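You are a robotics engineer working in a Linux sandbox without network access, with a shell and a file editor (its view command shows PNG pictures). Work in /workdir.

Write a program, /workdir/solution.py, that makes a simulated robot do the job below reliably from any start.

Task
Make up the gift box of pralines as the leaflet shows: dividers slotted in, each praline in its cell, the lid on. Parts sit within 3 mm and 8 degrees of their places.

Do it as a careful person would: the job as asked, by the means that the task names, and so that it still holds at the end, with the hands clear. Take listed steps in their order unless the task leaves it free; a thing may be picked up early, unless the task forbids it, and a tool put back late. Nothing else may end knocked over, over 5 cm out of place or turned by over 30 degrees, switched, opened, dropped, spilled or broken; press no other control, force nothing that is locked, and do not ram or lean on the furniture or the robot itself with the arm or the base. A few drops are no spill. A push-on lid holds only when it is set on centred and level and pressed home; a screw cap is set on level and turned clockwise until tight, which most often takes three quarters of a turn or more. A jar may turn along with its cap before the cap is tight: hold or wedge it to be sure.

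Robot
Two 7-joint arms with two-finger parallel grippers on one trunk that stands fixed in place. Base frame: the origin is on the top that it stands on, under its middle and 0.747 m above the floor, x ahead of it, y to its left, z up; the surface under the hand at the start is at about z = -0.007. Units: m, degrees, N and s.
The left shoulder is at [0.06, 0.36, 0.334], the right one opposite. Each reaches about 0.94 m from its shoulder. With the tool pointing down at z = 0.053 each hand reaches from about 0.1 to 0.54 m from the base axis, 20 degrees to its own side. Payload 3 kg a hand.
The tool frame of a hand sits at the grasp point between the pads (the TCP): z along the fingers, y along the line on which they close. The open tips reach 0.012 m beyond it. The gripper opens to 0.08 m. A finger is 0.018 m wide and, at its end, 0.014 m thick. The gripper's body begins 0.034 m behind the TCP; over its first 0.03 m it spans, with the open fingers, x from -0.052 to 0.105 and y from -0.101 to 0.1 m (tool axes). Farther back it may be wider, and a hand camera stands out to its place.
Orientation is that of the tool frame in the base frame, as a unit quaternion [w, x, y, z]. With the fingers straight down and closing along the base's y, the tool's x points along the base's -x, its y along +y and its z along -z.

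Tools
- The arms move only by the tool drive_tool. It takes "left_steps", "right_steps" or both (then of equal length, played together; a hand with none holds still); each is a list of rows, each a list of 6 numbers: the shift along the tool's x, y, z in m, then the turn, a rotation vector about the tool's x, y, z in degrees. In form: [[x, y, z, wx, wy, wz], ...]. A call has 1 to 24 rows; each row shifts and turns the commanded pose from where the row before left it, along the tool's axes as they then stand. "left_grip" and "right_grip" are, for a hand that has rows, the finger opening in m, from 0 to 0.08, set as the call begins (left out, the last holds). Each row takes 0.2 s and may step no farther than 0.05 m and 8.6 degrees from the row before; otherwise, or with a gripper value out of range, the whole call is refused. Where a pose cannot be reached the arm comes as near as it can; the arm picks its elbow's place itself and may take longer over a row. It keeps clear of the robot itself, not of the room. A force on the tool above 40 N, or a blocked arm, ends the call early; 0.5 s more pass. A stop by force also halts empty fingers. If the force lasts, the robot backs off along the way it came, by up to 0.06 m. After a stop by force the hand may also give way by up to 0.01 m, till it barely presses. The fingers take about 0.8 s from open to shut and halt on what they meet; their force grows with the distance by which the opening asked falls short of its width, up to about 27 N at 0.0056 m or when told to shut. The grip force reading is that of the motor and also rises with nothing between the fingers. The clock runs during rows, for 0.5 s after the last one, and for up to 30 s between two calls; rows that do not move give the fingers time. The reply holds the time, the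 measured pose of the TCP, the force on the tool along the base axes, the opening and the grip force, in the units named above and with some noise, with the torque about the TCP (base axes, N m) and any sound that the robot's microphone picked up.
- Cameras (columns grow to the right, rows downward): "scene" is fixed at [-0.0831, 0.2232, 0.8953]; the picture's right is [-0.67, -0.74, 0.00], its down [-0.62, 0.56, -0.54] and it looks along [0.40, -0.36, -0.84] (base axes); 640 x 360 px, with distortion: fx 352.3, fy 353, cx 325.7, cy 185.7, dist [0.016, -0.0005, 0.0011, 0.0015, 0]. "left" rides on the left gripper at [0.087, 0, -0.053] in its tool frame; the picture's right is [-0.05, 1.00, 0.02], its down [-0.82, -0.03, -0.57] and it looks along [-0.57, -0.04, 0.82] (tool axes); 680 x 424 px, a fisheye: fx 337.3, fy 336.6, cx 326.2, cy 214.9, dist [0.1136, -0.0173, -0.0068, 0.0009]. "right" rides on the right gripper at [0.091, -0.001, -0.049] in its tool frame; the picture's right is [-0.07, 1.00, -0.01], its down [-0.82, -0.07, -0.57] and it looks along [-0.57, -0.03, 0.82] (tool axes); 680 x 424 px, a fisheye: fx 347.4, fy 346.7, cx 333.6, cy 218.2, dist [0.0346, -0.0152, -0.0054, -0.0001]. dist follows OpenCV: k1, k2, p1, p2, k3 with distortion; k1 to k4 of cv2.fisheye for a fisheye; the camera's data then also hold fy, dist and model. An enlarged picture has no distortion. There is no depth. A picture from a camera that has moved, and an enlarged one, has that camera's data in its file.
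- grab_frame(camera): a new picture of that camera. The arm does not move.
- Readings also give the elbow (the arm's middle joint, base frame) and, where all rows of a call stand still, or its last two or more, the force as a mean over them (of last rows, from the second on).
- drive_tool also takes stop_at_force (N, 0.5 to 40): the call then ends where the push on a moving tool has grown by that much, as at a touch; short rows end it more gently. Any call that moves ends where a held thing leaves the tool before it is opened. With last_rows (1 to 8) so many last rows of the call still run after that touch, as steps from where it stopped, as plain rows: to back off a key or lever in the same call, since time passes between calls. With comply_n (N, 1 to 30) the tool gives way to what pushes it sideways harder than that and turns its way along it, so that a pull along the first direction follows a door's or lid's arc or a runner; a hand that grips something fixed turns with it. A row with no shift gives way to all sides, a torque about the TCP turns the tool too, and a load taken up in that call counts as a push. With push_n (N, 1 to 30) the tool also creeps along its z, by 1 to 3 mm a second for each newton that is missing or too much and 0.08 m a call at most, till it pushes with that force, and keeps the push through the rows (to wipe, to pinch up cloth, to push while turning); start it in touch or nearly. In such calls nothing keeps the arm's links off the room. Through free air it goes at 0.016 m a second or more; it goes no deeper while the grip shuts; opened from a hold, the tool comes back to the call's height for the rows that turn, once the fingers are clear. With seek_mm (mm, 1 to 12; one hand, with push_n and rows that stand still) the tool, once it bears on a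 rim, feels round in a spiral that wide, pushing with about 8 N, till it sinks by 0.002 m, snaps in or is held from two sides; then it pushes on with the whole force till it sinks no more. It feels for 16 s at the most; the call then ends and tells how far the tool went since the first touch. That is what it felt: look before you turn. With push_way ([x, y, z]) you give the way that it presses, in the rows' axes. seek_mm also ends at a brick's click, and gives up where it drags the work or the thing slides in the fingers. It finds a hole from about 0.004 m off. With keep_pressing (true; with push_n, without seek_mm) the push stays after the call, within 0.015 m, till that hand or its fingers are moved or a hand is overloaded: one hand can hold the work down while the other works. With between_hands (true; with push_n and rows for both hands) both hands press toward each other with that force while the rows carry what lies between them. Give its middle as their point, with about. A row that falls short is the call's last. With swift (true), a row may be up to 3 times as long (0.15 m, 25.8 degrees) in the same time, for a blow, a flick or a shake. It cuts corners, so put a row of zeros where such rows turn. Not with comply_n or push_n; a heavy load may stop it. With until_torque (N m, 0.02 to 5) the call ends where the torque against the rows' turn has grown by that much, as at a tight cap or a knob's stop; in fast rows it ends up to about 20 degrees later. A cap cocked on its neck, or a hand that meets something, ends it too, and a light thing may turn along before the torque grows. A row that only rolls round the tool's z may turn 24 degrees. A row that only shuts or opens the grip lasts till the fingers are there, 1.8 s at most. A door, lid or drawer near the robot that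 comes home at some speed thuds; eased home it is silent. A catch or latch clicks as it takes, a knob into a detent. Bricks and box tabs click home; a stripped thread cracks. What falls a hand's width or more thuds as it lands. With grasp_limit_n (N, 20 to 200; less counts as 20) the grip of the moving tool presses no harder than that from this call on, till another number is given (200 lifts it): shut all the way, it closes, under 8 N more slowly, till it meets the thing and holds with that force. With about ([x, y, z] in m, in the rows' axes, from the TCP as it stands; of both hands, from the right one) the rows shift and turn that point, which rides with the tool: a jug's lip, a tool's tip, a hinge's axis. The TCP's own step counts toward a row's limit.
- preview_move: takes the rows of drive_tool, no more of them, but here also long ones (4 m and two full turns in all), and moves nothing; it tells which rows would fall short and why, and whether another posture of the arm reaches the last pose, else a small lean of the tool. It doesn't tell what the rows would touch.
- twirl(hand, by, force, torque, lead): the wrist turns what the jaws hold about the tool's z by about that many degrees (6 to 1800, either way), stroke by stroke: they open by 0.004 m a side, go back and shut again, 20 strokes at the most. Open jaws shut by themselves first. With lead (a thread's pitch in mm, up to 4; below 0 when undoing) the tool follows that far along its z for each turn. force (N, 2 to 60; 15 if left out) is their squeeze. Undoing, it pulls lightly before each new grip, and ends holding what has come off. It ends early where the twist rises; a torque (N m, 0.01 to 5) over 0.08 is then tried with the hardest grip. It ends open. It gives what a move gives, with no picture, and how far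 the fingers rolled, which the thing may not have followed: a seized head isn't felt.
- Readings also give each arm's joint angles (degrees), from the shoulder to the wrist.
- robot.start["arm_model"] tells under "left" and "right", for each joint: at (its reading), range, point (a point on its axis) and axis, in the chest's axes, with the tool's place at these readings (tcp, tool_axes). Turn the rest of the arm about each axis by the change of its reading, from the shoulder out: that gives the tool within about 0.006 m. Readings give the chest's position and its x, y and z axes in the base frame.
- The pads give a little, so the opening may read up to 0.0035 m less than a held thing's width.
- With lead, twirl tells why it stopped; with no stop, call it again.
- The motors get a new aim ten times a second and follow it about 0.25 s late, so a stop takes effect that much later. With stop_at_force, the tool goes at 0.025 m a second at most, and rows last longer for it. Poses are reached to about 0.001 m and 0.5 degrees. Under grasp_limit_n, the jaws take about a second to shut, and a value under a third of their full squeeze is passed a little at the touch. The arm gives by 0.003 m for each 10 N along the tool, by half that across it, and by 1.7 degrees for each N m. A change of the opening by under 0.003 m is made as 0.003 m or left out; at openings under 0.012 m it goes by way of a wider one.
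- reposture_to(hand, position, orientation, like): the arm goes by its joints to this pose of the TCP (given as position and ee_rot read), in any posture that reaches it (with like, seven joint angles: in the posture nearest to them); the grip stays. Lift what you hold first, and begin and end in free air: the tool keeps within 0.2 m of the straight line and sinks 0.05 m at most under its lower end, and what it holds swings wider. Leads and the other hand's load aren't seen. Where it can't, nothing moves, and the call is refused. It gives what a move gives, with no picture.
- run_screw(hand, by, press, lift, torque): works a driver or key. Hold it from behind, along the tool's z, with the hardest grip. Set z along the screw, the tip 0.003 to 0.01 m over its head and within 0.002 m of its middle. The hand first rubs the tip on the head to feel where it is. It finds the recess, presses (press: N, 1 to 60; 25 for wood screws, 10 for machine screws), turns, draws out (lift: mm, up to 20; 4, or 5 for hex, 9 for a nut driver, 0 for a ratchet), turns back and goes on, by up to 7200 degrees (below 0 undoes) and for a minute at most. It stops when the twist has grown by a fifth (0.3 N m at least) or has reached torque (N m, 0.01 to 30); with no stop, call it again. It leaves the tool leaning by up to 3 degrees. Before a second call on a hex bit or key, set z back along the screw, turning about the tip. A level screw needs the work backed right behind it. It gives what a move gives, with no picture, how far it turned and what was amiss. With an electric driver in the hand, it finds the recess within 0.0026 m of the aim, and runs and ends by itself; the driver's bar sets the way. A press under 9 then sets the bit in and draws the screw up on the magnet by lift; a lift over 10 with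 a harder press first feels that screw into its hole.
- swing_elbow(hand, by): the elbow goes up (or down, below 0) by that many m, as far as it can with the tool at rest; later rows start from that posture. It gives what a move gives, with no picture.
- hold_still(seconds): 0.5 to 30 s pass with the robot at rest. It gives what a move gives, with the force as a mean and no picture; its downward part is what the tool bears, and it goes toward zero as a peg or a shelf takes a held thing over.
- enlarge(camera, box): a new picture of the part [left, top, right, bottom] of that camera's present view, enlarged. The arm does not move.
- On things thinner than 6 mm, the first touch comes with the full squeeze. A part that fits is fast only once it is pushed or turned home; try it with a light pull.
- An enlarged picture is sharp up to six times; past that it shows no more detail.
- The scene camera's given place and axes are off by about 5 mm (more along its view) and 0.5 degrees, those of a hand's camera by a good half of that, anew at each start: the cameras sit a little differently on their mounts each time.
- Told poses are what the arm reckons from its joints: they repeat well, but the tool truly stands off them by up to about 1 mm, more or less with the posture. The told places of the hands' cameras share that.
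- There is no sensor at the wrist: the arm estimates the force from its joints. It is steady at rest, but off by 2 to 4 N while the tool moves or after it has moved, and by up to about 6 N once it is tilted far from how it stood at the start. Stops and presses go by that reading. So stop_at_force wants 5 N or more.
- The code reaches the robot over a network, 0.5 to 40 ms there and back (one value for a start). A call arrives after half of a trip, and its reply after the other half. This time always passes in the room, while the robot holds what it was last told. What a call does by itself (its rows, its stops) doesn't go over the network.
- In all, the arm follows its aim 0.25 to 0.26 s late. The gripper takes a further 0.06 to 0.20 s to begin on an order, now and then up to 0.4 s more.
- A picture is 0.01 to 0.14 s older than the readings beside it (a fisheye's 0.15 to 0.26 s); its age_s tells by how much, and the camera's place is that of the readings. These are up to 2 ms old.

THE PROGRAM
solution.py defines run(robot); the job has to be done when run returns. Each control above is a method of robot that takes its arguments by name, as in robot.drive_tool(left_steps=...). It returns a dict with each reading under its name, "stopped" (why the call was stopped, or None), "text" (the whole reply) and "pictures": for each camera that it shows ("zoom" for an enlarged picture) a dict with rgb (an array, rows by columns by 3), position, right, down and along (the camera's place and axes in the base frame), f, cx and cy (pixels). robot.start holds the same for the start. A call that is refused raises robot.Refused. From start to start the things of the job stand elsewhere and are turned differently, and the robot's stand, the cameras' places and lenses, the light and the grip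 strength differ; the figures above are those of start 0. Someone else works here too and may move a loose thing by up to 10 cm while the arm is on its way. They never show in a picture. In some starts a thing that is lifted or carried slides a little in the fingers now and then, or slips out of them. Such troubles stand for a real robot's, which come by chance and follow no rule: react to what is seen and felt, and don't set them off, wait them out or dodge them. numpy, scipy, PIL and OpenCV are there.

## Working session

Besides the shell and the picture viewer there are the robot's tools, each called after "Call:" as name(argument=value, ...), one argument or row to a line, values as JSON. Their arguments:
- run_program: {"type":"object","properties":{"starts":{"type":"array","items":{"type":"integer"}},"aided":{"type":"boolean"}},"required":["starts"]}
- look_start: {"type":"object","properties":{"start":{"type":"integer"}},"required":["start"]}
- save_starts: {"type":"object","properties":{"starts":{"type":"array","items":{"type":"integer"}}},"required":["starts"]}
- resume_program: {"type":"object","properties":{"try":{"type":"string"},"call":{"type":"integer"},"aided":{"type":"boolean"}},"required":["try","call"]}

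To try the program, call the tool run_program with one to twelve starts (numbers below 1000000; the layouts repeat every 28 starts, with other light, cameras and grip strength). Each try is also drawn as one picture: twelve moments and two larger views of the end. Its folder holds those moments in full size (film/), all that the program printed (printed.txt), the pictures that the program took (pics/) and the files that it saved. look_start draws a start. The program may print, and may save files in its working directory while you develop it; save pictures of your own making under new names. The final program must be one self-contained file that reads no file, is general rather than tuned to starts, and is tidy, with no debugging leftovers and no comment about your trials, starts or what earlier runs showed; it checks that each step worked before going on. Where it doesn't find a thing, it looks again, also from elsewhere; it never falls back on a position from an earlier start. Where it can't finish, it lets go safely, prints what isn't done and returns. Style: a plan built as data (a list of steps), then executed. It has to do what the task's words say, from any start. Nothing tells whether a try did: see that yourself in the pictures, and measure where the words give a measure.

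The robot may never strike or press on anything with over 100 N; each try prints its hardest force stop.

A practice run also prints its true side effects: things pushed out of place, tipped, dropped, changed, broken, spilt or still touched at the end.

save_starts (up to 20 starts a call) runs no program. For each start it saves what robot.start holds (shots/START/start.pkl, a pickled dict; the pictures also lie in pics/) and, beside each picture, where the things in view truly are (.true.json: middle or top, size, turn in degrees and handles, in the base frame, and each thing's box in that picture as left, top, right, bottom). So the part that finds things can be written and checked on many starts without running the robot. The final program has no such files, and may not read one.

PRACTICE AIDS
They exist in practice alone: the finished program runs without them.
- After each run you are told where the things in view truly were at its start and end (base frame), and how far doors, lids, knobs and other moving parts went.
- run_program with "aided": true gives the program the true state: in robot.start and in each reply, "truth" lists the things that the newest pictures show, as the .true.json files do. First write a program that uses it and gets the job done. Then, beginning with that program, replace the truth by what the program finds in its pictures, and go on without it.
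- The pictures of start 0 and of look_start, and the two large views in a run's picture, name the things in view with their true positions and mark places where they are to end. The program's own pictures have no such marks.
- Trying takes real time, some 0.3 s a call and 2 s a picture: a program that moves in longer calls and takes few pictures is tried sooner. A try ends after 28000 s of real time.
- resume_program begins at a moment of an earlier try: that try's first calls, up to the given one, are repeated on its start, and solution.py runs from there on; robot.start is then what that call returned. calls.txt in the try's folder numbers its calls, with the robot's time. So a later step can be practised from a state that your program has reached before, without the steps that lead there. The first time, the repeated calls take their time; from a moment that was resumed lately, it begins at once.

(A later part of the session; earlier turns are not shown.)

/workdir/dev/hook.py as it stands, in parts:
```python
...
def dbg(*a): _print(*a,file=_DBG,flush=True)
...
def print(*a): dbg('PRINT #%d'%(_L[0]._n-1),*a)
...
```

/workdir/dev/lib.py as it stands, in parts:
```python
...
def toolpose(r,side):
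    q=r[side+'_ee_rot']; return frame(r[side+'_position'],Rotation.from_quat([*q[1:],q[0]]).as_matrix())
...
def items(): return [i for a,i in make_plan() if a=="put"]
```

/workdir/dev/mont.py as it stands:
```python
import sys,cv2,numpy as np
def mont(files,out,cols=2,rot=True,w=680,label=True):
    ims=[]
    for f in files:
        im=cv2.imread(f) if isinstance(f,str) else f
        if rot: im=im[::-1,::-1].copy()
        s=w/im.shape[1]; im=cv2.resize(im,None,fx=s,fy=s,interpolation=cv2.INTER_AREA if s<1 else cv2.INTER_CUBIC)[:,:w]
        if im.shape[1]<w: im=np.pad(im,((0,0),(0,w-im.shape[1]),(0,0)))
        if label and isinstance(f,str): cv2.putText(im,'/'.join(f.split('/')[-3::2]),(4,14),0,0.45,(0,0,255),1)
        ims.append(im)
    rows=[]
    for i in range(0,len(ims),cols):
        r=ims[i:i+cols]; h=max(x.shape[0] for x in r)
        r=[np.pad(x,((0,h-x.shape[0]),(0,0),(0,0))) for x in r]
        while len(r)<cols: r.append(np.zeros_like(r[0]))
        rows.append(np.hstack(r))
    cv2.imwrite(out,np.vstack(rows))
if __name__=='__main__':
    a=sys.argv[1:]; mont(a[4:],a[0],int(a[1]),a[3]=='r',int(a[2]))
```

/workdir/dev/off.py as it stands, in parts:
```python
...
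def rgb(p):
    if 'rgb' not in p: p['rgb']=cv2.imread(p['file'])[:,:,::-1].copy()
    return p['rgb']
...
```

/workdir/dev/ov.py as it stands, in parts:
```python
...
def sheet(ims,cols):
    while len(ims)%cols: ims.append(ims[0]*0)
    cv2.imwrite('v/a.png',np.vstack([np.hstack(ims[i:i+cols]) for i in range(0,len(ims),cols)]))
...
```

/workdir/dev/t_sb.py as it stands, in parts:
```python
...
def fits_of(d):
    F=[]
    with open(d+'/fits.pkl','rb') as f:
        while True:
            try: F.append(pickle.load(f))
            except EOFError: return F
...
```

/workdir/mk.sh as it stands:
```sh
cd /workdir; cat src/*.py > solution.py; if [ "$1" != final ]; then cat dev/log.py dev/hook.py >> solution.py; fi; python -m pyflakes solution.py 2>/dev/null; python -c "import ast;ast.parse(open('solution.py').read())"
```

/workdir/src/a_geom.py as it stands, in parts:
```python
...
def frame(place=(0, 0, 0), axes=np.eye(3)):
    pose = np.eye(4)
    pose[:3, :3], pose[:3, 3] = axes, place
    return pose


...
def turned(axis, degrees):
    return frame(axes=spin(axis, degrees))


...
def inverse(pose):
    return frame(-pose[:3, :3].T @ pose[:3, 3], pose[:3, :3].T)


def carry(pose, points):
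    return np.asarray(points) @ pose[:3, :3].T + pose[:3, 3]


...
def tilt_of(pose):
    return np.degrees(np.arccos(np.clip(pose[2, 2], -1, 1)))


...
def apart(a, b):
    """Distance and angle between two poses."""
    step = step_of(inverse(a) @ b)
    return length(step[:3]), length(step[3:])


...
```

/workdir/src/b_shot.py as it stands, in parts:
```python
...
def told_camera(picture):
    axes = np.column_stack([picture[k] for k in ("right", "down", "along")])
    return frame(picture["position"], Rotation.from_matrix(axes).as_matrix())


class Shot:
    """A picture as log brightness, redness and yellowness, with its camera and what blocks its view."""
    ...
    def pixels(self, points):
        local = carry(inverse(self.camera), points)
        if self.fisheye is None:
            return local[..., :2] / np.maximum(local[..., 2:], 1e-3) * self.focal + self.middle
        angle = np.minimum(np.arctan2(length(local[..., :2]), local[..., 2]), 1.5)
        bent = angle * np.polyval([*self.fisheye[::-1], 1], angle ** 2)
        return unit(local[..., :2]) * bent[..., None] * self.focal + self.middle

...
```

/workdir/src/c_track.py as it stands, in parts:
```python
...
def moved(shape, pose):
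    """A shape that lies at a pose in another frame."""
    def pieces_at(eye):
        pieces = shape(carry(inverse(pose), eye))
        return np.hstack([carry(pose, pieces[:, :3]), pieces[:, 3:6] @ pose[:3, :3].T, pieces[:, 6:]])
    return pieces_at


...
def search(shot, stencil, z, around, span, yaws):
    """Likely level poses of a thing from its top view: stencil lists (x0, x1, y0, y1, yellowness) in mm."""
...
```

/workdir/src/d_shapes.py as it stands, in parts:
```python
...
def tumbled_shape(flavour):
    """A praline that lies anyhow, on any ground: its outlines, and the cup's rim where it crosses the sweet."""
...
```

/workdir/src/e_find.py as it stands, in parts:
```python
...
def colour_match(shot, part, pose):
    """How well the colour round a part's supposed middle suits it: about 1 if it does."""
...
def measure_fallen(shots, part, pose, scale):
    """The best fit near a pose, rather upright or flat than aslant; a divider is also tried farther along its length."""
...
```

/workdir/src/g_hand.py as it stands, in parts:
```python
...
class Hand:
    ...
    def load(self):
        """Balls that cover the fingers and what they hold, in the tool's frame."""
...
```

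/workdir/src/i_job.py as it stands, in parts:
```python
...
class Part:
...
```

```bash
cd /workdir; cat > dev/t_p2.py <<'E'
"""t_p2.py RUN... : all pinch tries: asked, landed, shut-to, force"""
from lib import *
import re
rows=[]
for run in sorted(sum((glob.glob('runs/'+a+'*') for a in sys.argv[1:]),[])):
    L,P=load(run); b=[t for _,_,_,r in L for t in r.get('truth') or [] if t['name']=='long praline box']
    m=re.search(r'^scale (\S+)',open(run+'/dbg.txt').read(),re.M)
    if not m: continue
    w=24.9*float(m[1]); G=[]
    for n,name,kw,r in L:
        s='left' if 'left_grip' in kw else 'right'
        G.append((n,s,kw[s+'_grip']*1e3,r[s+'_opening']*1e3,r[s+'_finger_force']) if s+'_grip' in kw and 'refused' not in r else None)
    for z,a,b,c in zip(G,G[1:],G[2:],G[3:]):
        if a and b and 0<a[2]-w<2:
            shut=b[2]<a[2]
            rows.append((int(run[5:8])*1000+int(run.split('start')[1])%1000,a[0],a[1]=='left',w,z[3] if z else np.nan,a[2],a[3],b[2] if shut else np.nan,b[3] if shut else np.nan,b[4] if shut else np.nan,shut and c is None))
A=np.array(rows,float); np.save('/tmp/p2.npy',A)
for k in np.unique(A[:,0]):
    a=A[A[:,0]==k]; ok=a[a[:,10]>0]; print(int(k),'w %.2f'%a[0,3],len(a),len(ok),' '.join('%.1f/%.1f'%(x[6]-x[3],x[9]) for x in ok[:13]))
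E
python dev/t_p2.py 051 052 056 | head -c 3800
```

```text
51224 w 25.96 7 2 0.6/3.0 0.3/2.8
51226 w 24.71 17 8 0.6/2.4 0.9/1.9 1.5/1.4 1.1/2.3 0.8/4.7 1.1/2.8 1.1/2.4 0.6/1.9
51227 w 25.79 22 14 0.4/2.3 0.8/1.7 0.8/2.4 0.8/2.2 0.8/2.8 2.0/3.6 0.8/2.8 0.8/3.0 1.1/1.9 0.8/2.1 1.1/1.5 0.8/1.6 0.8/1.7
51229 w 26.14 24 16 0.8/3.1 1.6/1.7 0.8/2.3 0.8/3.2 0.8/6.3 1.3/3.8 1.1/3.9 1.3/1.9 0.8/3.2 0.8/3.4 1.6/2.6 0.8/2.5 1.6/1.9
51230 w 25.40 8 8 1.3/2.2 0.6/3.6 1.3/2.2 0.6/1.8 1.3/3.8 0.8/4.1 0.6/2.1 1.3/2.4
51232 w 25.58 17 14 1.0/2.3 0.6/2.7 0.6/2.3 0.8/2.1 0.6/4.7 1.0/4.0 1.0/1.6 0.6/1.8 0.6/2.0 0.8/2.8 1.3/1.7 1.3/2.0 1.0/2.1
51233 w 25.26 31 16 0.9/2.3 0.7/1.5 0.6/2.0 0.5/2.6 0.5/4.1 1.0/2.2 1.0/2.0 0.9/2.3 0.5/2.4 0.5/2.0 0.6/2.2 1.1/1.5 0.5/2.0
51235 w 24.67 22 17 0.4/3.3 0.8/2.2 0.6/2.4 0.6/2.2 0.6/3.8 0.6/4.5 1.1/2.7 0.8/2.5 1.3/1.7 0.8/2.4 0.6/1.9 0.6/3.3 0.6/1.7
51236 w 24.84 15 14 0.7/2.6 0.7/2.9 0.7/2.4 0.7/3.0 1.4/2.3 1.0/3.6 0.7/2.3 0.7/3.9 1.0/2.0 0.7/2.5 0.7/2.4 1.4/2.4 1.0/2.6
51238 w 24.59 36 17 0.5/4.6 0.4/3.4 1.3/2.3 1.1/2.5 0.6/3.9 0.9/4.5 0.9/4.6 1.1/2.9 0.7/2.8 0.5/4.1 0.4/3.9 1.4/2.6 1.3/1.8
51240 w 25.71 18 13 0.8/3.6 0.6/3.2 1.5/1.9 0.9/2.3 0.8/2.9 0.6/5.0 0.9/4.3 0.9/1.9 0.6/3.4 0.6/3.0 1.3/2.6 0.9/2.6 0.6/2.8
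51241 w 24.43 58 15 1.4/1.9 0.9/3.2 0.5/3.6 0.5/2.3 0.1/1.6 1.1/2.1 0.5/5.3 0.9/3.9 0.9/2.4 0.7/3.3 0.5/3.5 1.4/1.9 0.9/2.8
52242 w 25.61 12 12 1.3/1.7 0.7/2.4 1.3/1.5 0.7/3.3 1.3/3.3 1.3/3.2 1.3/2.0 1.0/2.1 0.7/3.3 0.7/2.4 1.3/2.1 0.7/2.5
52243 w 24.45 22 16 0.8/2.0 0.6/2.8 1.0/2.1 0.6/3.4 0.6/4.9 0.8/4.1 1.0/2.6 0.8/2.7 1.0/2.0 0.8/2.6 0.6/2.9 0.6/2.7 0.6/2.6
52244 w 24.22 22 12 1.2/2.2 0.9/2.0 0.6/3.4 0.9/2.6 0.6/4.8 0.9/5.3 1.2/2.6 0.9/2.0 1.5/1.5 0.9/2.1 0.6/2.9 1.5/1.8
52245 w 26.11 12 12 0.9/3.2 0.7/2.8 1.3/2.5 0.9/2.4 1.5/4.0 1.3/3.0 1.1/2.6 0.7/2.9 1.3/1.9 1.5/1.4 0.7/2.4 0.7/2.8
52246 w 24.40 26 13 1.1/1.9 0.7/2.8 1.5/1.5 0.9/2.6 1.5/2.2 1.1/4.1 0.9/2.0 0.7/2.8 0.8/2.5 0.8/2.1 0.8/2.3 0.7/2.4 1.4/1.5
52247 w 25.86 17 13 1.1/2.3 0.7/2.6 1.5/1.9 1.0/2.6 0.7/4.7 1.0/4.1 1.1/2.3 0.8/3.2 0.7/3.3 0.5/3.0 0.5/2.2 1.3/1.9 0.8/4.6
52248 w 25.83 15 12 1.1/2.8 0.8/2.2 1.6/1.8 0.8/3.3 0.6/5.7 0.8/3.7 1.1/2.6 0.6/3.7 0.6/2.1 1.3/1.7 0.8/2.6 1.3/2.7
52249 w 25.28 18 12 1.1/1.9 1.1/2.4 1.5/1.4 1.1/2.0 1.5/2.6 0.7/4.3 1.1/2.1 0.7/2.7 0.7/2.4 1.1/1.9 1.1/1.9 1.5/1.4
52250 w 25.03 15 12 0.8/2.1 0.8/2.4 0.8/2.0 0.8/2.8 0.8/3.7 1.2/2.3 1.2/1.8 0.8/2.4 0.8/2.5 0.8/2.1 1.6/1.8 0.8/2.1
52251 w 25.52 17 12 1.0/2.7 0.9/2.1 1.4/1.9 0.9/2.3 1.4/3.2 0.9/5.9 1.2/2.1 0.9/2.2 0.7/2.6 0.7/2.7 1.2/2.3 0.7/3.1
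52252 w 25.92 19 14 1.5/1.9 1.0/1.6 0.6/3.0 0.6/2.5 1.0/2.0 0.8/3.7 1.0/3.2 1.2/2.0 0.8/2.4 0.8/2.0 1.0/2.1 0.8/2.3 0.8/2.1
52253 w 24.59 20 12 1.4/2.2 0.5/3.3 1.4/2.1 0.9/2.5 0.5/5.7 0.9/4.0 0.7/2.9 0.9/2.6 0.7/3.5 0.7/3.4 0.5/3.9 0.5/3.8
56224 w 25.97 6 1 0.3/1.5
```

```bash
cd /workdir; head -n 3 runs/056_start224/calls.txt | cut -c1-160; grep -n -E "^ *(143|144|145|542|543) " runs/056_start224/calls.txt | cut -c1-140; printf 'def run(robot):\n    robot.hold_still(seconds=0.5)\n' > solution.py
```

```text
1 0.0 s grab_frame
2 0.1 s grab_frame
3 2.0 s drive_tool
143:143 204.8 s grab_frame
144:144 207.4 s drive_tool
145:145 209.1 s reposture_to
542:542 735.3 s drive_tool
543:543 736.2 s drive_tool
```

```bash
cd /workdir; cat solution.py | head -n 3; wc -l runs/056_start224/calls.txt; sed -n '539,541p;557,563p' runs/056_start224/calls.txt | tr '\n' ';'
```

```text
def run(robot):
    robot.hold_still(seconds=0.5)
1613 runs/056_start224/calls.txt
539 732.1 s drive_tool;540 733.2 s drive_tool;541 734.1 s drive_tool;557 753.0 s reposture_to;558 754.1 s drive_tool;559 756.2 s drive_tool;560 757.1 s drive_tool;561 758.9 s drive_tool;562 760.9 s reposture_to;563 762.5 s reposture_to;
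```

Call:
resume_program(
  try="056_start224",
  call=555,
  aided=true,
)

```text
start 224: the program ran to its end; ended at 749 s after 1 calls; force stops 0; side effects: pb praline1 broken; picture: runs/058_start224/film.png
truly, at the start (base frame, m): long praline box middle [0.217, -0.178, 0.001], turned -150.0 degrees; long gold divider middle [0.267, 0.133, 0.007], turned -82.0 degrees; short gold divider middle [0.183, 0.201, 0.007], turned -82.0 degrees; short gold divider middle [0.188, 0.161, 0.007], turned -82.0 degrees; short gold divider middle [0.194, 0.122, 0.007], turned -82.0 degrees; short gold divider middle [0.199, 0.083, 0.007], turned -82.0 degrees; short gold divider middle [0.205, 0.044, 0.007], turned -82.0 degrees; dark praline middle [0.411, -0.453, 0.01], turned -1.0 degrees; white praline middle [0.374, -0.546, 0.01], turned 64.0 degrees; cherry praline middle [0.411, -0.495, 0.01], turned 139.0 degrees; pistachio praline middle [0.47, -0.386, 0.01], turned -80.0 degrees; milk praline middle [0.348, -0.377, 0.01], turned -44.0 degrees; orange praline middle [0.396, -0.41, 0.01], turned 72.0 degrees; dark praline middle [0.493, -0.492, 0.01], turned -128.0 degrees; white praline middle [0.458, -0.45, 0.01], turned 145.0 degrees; cherry praline middle [0.359, -0.493, 0.01], turned 165.0 degrees
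truly, at the end (base frame, m): long praline box middle [0.254, -0.157, 0.001], turned -150.0 degrees; long gold divider middle [0.254, -0.157, 0.003], turned 30.0 degrees; short gold divider middle [0.254, -0.157, 0.003], turned -149.0 degrees; short gold divider middle [0.29, -0.136, 0.003], turned 31.0 degrees; short gold divider middle [0.218, -0.177, 0.003], turned 30.0 degrees; short gold divider middle [0.326, -0.114, 0.003], turned -150.0 degrees; short gold divider middle [0.182, -0.199, 0.003], turned 30.0 degrees; dark praline middle [0.411, -0.453, 0.01], turned -1.0 degrees; white praline middle [0.33, -0.204, 0.006], turned 83.0 degrees; cherry praline middle [0.411, -0.495, 0.01], turned 139.0 degrees; pistachio praline middle [0.47, -0.386, 0.01], turned -80.0 degrees; milk praline middle [0.348, -0.377, 0.01], turned -44.0 degrees; orange praline middle [0.396, -0.41, 0.01], turned 72.0 degrees; dark praline middle [0.465, -0.545, 0.01], turned -129.0 degrees; white praline middle [0.297, -0.108, 0.01], turned 170.0 degrees; cherry praline middle [0.359, -0.493, 0.01], turned 165.0 degrees
```

Call:
resume_program(
  try="056_start224",
  call=542,
  aided=true,
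)

```text
start 224: the program ran to its end; ended at 735 s after 1 calls; force stops 0; side effects: pb praline1 broken; picture: runs/059_start224/film.png
truly, at the start (base frame, m): long praline box middle [0.217, -0.178, 0.001], turned -150.0 degrees; long gold divider middle [0.267, 0.133, 0.007], turned -82.0 degrees; short gold divider middle [0.183, 0.201, 0.007], turned -82.0 degrees; short gold divider middle [0.188, 0.161, 0.007], turned -82.0 degrees; short gold divider middle [0.194, 0.122, 0.007], turned -82.0 degrees; short gold divider middle [0.199, 0.083, 0.007], turned -82.0 degrees; short gold divider middle [0.205, 0.044, 0.007], turned -82.0 degrees; dark praline middle [0.411, -0.453, 0.01], turned -1.0 degrees; white praline middle [0.374, -0.546, 0.01], turned 64.0 degrees; cherry praline middle [0.411, -0.495, 0.01], turned 139.0 degrees; pistachio praline middle [0.47, -0.386, 0.01], turned -80.0 degrees; milk praline middle [0.348, -0.377, 0.01], turned -44.0 degrees; orange praline middle [0.396, -0.41, 0.01], turned 72.0 degrees; dark praline middle [0.493, -0.492, 0.01], turned -128.0 degrees; white praline middle [0.458, -0.45, 0.01], turned 145.0 degrees; cherry praline middle [0.359, -0.493, 0.01], turned 165.0 degrees
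truly, at the end (base frame, m): long praline box middle [0.254, -0.157, 0.001], turned -150.0 degrees; long gold divider middle [0.254, -0.157, 0.003], turned 30.0 degrees; short gold divider middle [0.254, -0.157, 0.003], turned -149.0 degrees; short gold divider middle [0.29, -0.136, 0.003], turned 31.0 degrees; short gold divider middle [0.218, -0.178, 0.003], turned 30.0 degrees; short gold divider middle [0.326, -0.115, 0.003], turned -150.0 degrees; short gold divider middle [0.182, -0.199, 0.003], turned 30.0 degrees; dark praline middle [0.411, -0.453, 0.01], turned -1.0 degrees; white praline middle [0.336, -0.203, 0.007], turned 85.0 degrees; cherry praline middle [0.411, -0.495, 0.01], turned 139.0 degrees; pistachio praline middle [0.47, -0.386, 0.01], turned -80.0 degrees; milk praline middle [0.348, -0.377, 0.01], turned -44.0 degrees; orange praline middle [0.396, -0.41, 0.01], turned 72.0 degrees; dark praline middle [0.465, -0.545, 0.01], turned -129.0 degrees; white praline middle [0.297, -0.108, 0.01], turned 170.0 degrees; cherry praline middle [0.359, -0.493, 0.01], turned 165.0 degrees
```

```bash
cd /workdir; sh mk.sh; cat > dev/t_x.py <<'E'
from lib import *
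L,P=load('runs/056_start224')
for n,name,kw,r in L:
    if 143<=n<=160: print(n,r['t'],r['left_opening'],r['left_finger_force'],[(t['centre'],t['tilt']) for t in r['truth'] if t['name']=='white praline'][0],{k:str(v)[:40] for k,v in r.items() if 'sound' in k})
E
python dev/t_x.py | head -c 2000
```

```text
143 729.8 0.0352 0.1 ([0.336, -0.203, 0.007], 156) {}
144 732.1 0.0352 0.0 ([0.336, -0.203, 0.007], 156) {}
145 733.2 0.0263 4.5 ([0.336, -0.202, 0.007], 156) {}
146 734.1 0.034 0.1 ([0.335, -0.201, 0.007], 156) {}
147 735.3 0.0263 4.3 ([0.335, -0.202, 0.007], 157) {}
148 736.2 0.034 0.1 ([0.335, -0.201, 0.007], 156) {}
149 737.9 0.027 0.0 ([0.336, -0.203, 0.007], 156) {}
150 739.1 0.0241 0.8 ([0.335, -0.202, 0.007], 156) {}
151 740.0 0.034 0.1 ([0.335, -0.206, 0.007], 155) {}
152 741.0 0.0281 0.0 ([0.33, -0.204, 0.006], 174) {}
153 742.2 0.0252 0.1 ([0.33, -0.203, 0.006], 179) {}
154 743.1 0.034 0.2 ([0.33, -0.203, 0.006], 179) {}
155 744.0 0.027 0.1 ([0.33, -0.203, 0.006], 179) {}
156 745.2 0.0241 0.4 ([0.33, -0.204, 0.006], 179) {}
157 746.2 0.034 0.0 ([0.33, -0.204, 0.006], 179) {}
158 747.1 0.0263 0.1 ([0.33, -0.204, 0.006], 179) {}
159 748.3 0.0233 1.5 ([0.329, -0.204, 0.006], 179) {}
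160 750.0 0.0233 1.0 ([0.329, -0.204, 0.05], 179) {}
```

```bash
cd /workdir; cat > dev/t_x.py <<'E'
from lib import *
from ov import sheet
L,P=load('runs/056_start224'); R={n:(name,kw,r) for n,name,kw,r in L}; ims=[]; part=Part('white',np.eye(4),1.0431)
for last in (208,300):
    shots=[]
    for p in [p for p in P.values() if p['n']<=last and R[p['n']][0]=='enlarge'][-3:]:
        n=p['n']; side=R[n][1]['camera']
        while 'left_position' not in R[n][2]: n-=1
        rgb(p); T=toolpose(R[n][2],side); shots.append(Shot(p,T,inverse(T)@told_camera(p),.08))
    for roll in (0,180):
        f=measure_fallen(shots,part,frame((.3345,.02,.006))@turned(0,roll),1.0431); print(last,roll,(f.pose[:3,3]*1e3).round(),round(tilt_of(f.pose)),round(f.score,2),[round(colour_match(s,part,f.pose),2) for s in shots])
    for s in shots:
        pc=moved(tumbled_shape('white'),frame(-part.kind.body.mean(0)))(carry(inverse(f.pose),s.eye)/f.scale); im=np.ascontiguousarray(s.smooth[...,::-1].astype('u1'))
        for u in s.pixels(carry(f.pose,pc[:,:3]*f.scale)): cv2.circle(im,tuple(map(int,u)),1,(0,255,0),-1)
        u=s.pixels(f.pose[:3,3]); ims.append(cv2.resize(cv2.getRectSubPix(im,(200,200),tuple(map(float,u))),(160,160)))
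sheet(ims,6)
E
python dev/t_x.py 2>&1 | tail -n 6 | head -c 1000
```

```text
208 0 [331.  21.   5.] 12 0.38 [np.float64(0.4), np.float64(0.07), np.float64(0.42)]
208 180 [331.  22.   9.] 175 0.49 [np.float64(0.41), np.float64(0.13), np.float64(0.22)]
300 0 [335.  18.   4.] 93 0.32 [np.float64(0.12), np.float64(0.14), np.float64(0.07)]
300 180 [334.  21.   3.] 180 0.51 [np.float64(0.1), np.float64(0.13), np.float64(0.54)]
```

View /workdir/v/a.png

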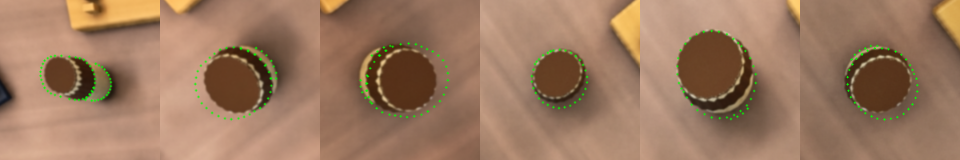

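```bash
cd /workdir; grep calibrate runs/056_start224/dbg.txt | cut -c1-120 | head -n 7; python - <<'E'
s=open('dev/t_x.py').read()
s=s.replace("from ov import sheet","from ov import sheet,fits_of\nM=[inverse(e[7])@e[6] for e in fits_of('runs/056_start224') if e[1]!='calibrate'][::-1]")
s=s.replace("inverse(T)@told_camera(p),.08)","min(M,key=lambda m:apart(m,inverse(T)@told_camera(p))[1]),.08)").replace("    for roll in (0,180):","        print(side,np.round(apart(shots[-1].camera,told_camera(p)),4))\n    for roll in (0,180):")
open('dev/t_x.py','w').write(s)
E
python dev/t_x.py 2>&1 | tail -n 12 | cut -c1-60
```

```text
   #8 calibrate p [ 196.6 -204.1  141.2] yaw 59.62 tilt [-2.24 -6.83] s 1.0000 score 0.89 share 1.00
   #8 calibrate p [ 196.6 -204.1  141.2] yaw 59.62 tilt [-2.24 -6.83] s 1.0000 score 0.89 share 1.00
   #8 calibrate p [ 196.6 -204.1  141.2] yaw 59.62 tilt [-2.24 -6.83] s 1.0000 score 0.89 share 1.00
   #38 calibrate p [396.9 595.9 357.2] yaw 179.99 tilt [-0.29 -0.34] s 1.0000 score 0.87 share 1.00
   #38 calibrate p [396.9 595.9 357.2] yaw 179.99 tilt [-0.29 -0.34] s 1.0000 score 0.87 share 1.00
   #38 calibrate p [396.9 595.9 357.2] yaw 179.99 tilt [-0.29 -0.34] s 1.0000 score 0.87 share 1.00
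left [0.0033 0.277 ]
left [0.0033 0.2866]
left [0.0033 0.1859]
208 0 [334.  21.   8.] 29 0.39 [np.float64(0.43), np.float64
208 180 [334.  20.   6.] 175 0.54 [np.float64(0.41), np.floa
right [0.0011 0.2417]
right [0.0013 0.242 ]
right [0.0012 0.2996]
300 0 [334.  22.   6.] 67 0.35 [np.float64(0.12), np.float64
300 180 [335.  17.   0.] 167 0.53 [np.float64(0.1), np.float
```

View /workdir/v/a.png

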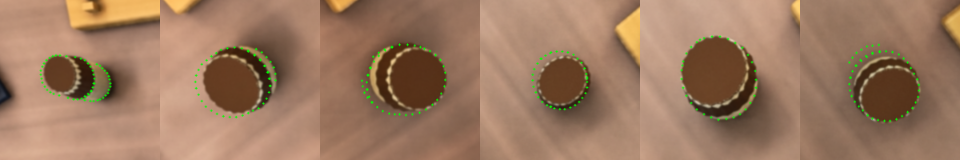

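```bash
cd /workdir; ls; wc -l src/*.py; diff -r src src_bak_051 | head -c 9000
```

```text
dbg.txt
dev
mk.sh
pics
runs
shots
solution.py
src
src_bak_029
src_bak_039
src_bak_043
src_bak_046
src_bak_051
start0
v
  104 src/a_geom.py
   81 src/b_shot.py
  156 src/c_track.py
  143 src/d_shapes.py
  152 src/e_find.py
  189 src/f_arm.py
  148 src/g_hand.py
   41 src/h_plan.py
  468 src/i_job.py
  257 src/j_recover.py
 1739 total
diff -r src/d_shapes.py src_bak_051/d_shapes.py
98d97
< CUP_TONES = (-1.35, 0.3, 0.35)
diff -r src/e_find.py src_bak_051/e_find.py
50,52c50,52
< def tone_misses(tones, usual):
<     """How far tones lie from the usual ones in brightness, saturation and hue, in standard deviations."""
<     usual = np.array(usual[:3])
---
> def tone_misses(tones, flavour):
>     """How far tones lie from a flavour's in brightness, saturation and hue, in standard deviations."""
>     usual = np.array(FLAVOURS[flavour][:3])
61c61
<     return length(np.array([[*tone_misses(shoulder, tones), (top[0] - shoulder[0] - tones[3]) / 0.28] for tones in FLAVOURS.values()]))
---
>     return length(np.array([[*tone_misses(shoulder, flavour), (top[0] - shoulder[0] - tones[3]) / 0.28] for flavour, tones in FLAVOURS.items()]))
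91,94d90
< def on_its_head(pose):
<     return tilt_of(pose) > 135
< 
< 
97,98d92
<     if part.name in FLAVOURS and on_its_head(pose):
<         return [flat(*pose[:3, 3], yaw) @ turned(1, 160) for yaw in range(0, 360, 90)]
107,110c101
<         patches, usual = [rings((7, 4), (9, 7))], FLAVOURS[part.name]
<         if on_its_head(pose):
<             patches, usual = [rings((1.5, -13)), rings((5.5, -13))], CUP_TONES
<         return np.prod([0.85 * np.exp(-(tone_misses(shot.colour(carry(pose, patch)), usual) ** 2).sum() / 40) for patch in patches])
---
>         return 0.85 * np.exp(-(tone_misses(shot.colour(carry(pose, rings((7, 4), (9, 7)))), part.name) ** 2).sum() / 40)
118,119c109,110
<         spots = [frame(spot) @ turned(0, roll) for spot in round_spots(shot, table + 0.016, around, 0.24) for roll in (0, 180)]
<         more = [lie for spot in sorted(spots, key=lambda spot: -colour_match(shot, part, spot))[:10] for lie in lies_at(part, spot)]
---
>         spots = [frame(spot) for spot in round_spots(shot, table + 0.016, around, 0.24)]
>         more = [lie for spot in sorted(spots, key=lambda spot: -colour_match(shot, part, spot))[:8] for lie in lies_at(part, spot)]
diff -r src/i_job.py src_bak_051/i_job.py
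110,111c110
<             with contextlib.suppress(Setback):
<                 hand.move(raised(hand.pose, max(HIGH - hand.pose[2, 3], 0)))
---
>             hand.move(raised(hand.pose, max(HIGH - hand.pose[2, 3], 0)))
238,243d236
<     def fingers_fit(self, part, tool):
<         """Whether the open fingers round a stray part stay clear of the rack, the box and the other parts."""
<         fingers = np.mgrid[-1:1:7j, -1:1:17j, 0:1:2j].T * [0.009, part.kind.gape * self.scale / 2 + 0.014, 0.01]
<         rack = (self.rack, np.array([BOARD - [0, 0, 3 * MM], *POSTS]) * self.scale)
<         return Room(self.hand.side, REST, self.table, [rack, *self.things(part)]).clearance(carry(tool, fingers)).min() > 0.001
< 
266d258
<                 crowding += 2 * (part is self.stray and not self.fingers_fit(part, tool))
diff -r src/j_recover.py src_bak_051/j_recover.py
6c6
< # in mm). The last ones only lift it out from beside the robot, a crowd or a cell.
---
> # in mm). The last ones only lift it out of a crowd or a cell.
8c8
<                  *((turn, lean, lean, tips) for lean, tips in ((0, 6), (25, 6), (50, 6), (0, 11), (0, 14.5)) for turn in (0, 180))]
---
>                  *((turn, 0, 0, tips) for tips in (6, 11, 14.5) for turn in (0, 180))]
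85c85,89
<         roomy = [k for k, grasp in enumerate(holds) if self.fingers_fit(part, foot @ grasp)]
---
>         gape = part.kind.gape * self.scale
>         fingers = np.mgrid[-1:1:7j, -1:1:17j, 0:1:2j].T * [0.009, gape / 2 + 0.014, 0.01]
>         rack = (self.rack, np.array([BOARD - [0, 0, 3 * MM], *POSTS]) * self.scale)
>         clearance = Room(self.hand.side, REST, self.table, [rack, *self.things(part)]).clearance
>         roomy = [k for k, grasp in enumerate(holds) if clearance(carry(foot @ grasp, fingers)).min() > 0.001]
93c97
<             self.hand.grip(part.kind.gape * self.scale)
---
>             self.hand.grip(gape)
138c142
<         """Turn a fallen praline so far that it drops from its head onto its side, or from its side onto its foot."""
---
>         """Turn a praline that lies on its side so far up that it drops onto its foot."""
140,141c144
<         waist = frame((0, 0, (0.012 if on_its_head(part.pose) else 0.02) * self.scale))
<         foot = raised(level(part.pose @ waist @ turned(1, -90)), -0.013)
---
>         foot = raised(level(part.pose @ frame((0, 0, 0.02 * self.scale)) @ turned(1, -90)), -0.013)
181c184
<         if holder.held and tilt_of(holder.held.pose) < 25 and (self.attempt % 2 or self.box_lost and self.attempt % 4):
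---
>         if holder.held and tilt_of(holder.held.pose) < 25 and (self.attempt % 2 or self.box_lost):
```

```bash
cd /workdir; cat mk.sh; cat dev/sum.sh; cat src/h_plan.py
```

```text
cd /workdir; cat src/*.py > solution.py; if [ "$1" != final ]; then cat dev/log.py dev/hook.py >> solution.py; fi; python -m pyflakes solution.py 2>/dev/null; python -c "import ast;ast.parse(open('solution.py').read())"
cd /workdir; python dev/judge.py $1 | sed 's/ [a-z][a-z]:NONE//g; s/ [a-z][a-z][01]\.[0-6]\b//g; s/ [a-z][a-z]0\.[7-9]\b//g; s/scale.*\]//' | cut -c1-220 | head -c 2000; for d in runs/$1*; do grep -E '^PRINT' $d/dbg.txt | sed "s/^PRINT/${d#*start}/; s/Setback with the //; s/; the commanded.*//" | cut -c1-130 | (head -n 6; grep Stopped $d/dbg.txt | cut -c1-120); done | head -c 4500
# ---------------------------------------------------------------- the plan

# holds: places along the part at which it may be held, and tips: the finger tips' height on it (mm);
# turns, seat_turns: the turns of the hand at which it is taken and put in; gape, width: the opening
# before the grip and in it; slack: the freedom of its fit as its seat is checked; play: how far to the
# side and upward of their places its corners may then be seen (mm).
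Kind = namedtuple("Kind", "body shape holds tips turns seat_turns gape width slack play")
KINDS = {
    "long divider": Kind(LONG, divider_shape(LONG), (-60, -80, -20, 20), 4, (0, 180), (0, 180), 0.02, 0.003,
                         (0.3, 2, 0, 0.5, 0, 1, 0), (2.8, 3)),
    "short divider": Kind(SHORT, divider_shape(SHORT), (18, -18), 4, (0, 180), (0, 180), 0.02, 0.003,
                          (0.3, 2, 0, 0.5, 0, 2.6, 0), (2.8, 3)),
    "lid": Kind(LID, lid_shape, (0,), 36, (90, 270), (0, 180), 0.045, 0.023, (2, 2, 3, 2, 1, 0.7, 0), (6, 8)),
    **{flavour: Kind(PRALINE, praline_shape(flavour), (0,), 14, range(0, 360, 10), (45, 135, 225, 315), 0.0335, 0.0249,
                     (1.5, 1.5, 0.3, 0, 0, 0, 0), (2.2, 4)) for flavour in FLAVOURS}}

# The leaflet's view from above, and the order in which it has the pralines put in.
FROM_ABOVE = (("orange", "milk", "pistachio", "cherry", "white", "dark"),
              ("dark", "white", "cherry", "pistachio", "milk", "orange"))
FILLING_ORDER = ("white", "dark", "pistachio", "cherry", "orange", "milk")

# What goes into the box; a seat is (x, y, z, yaw) in the box's frame.
Item = namedtuple("Item", "name seat")
DIVIDERS = [Item("long divider", (0, 0, FLOOR, 0)), *(Item("short divider", (k * CELL, 0, FLOOR, 90)) for k in (-2, 2, -1, 1, 0))]
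PRALINES = [Item(flavour, ((row.index(flavour) - 2.5) * CELL, (0.5 - k) * CELL, FLOOR, 0))
            for flavour in FILLING_ORDER for k, row in enumerate(FROM_ABOVE)]

Step = namedtuple("Step", "action item")


def closing_steps():
    """Before the lid hides them, the pralines are looked over once more."""
    return [*(Step("look_over", item) for item in sorted(PRALINES, key=lambda item: item.seat)),
            Step("put", Item("lid", (0, 0, FLANGE[1, 2], 0)))]


def make_plan():
    """The steps, in the leaflet's order."""
    return [Step("put", item) for item in DIVIDERS + PRALINES] + closing_steps()
```

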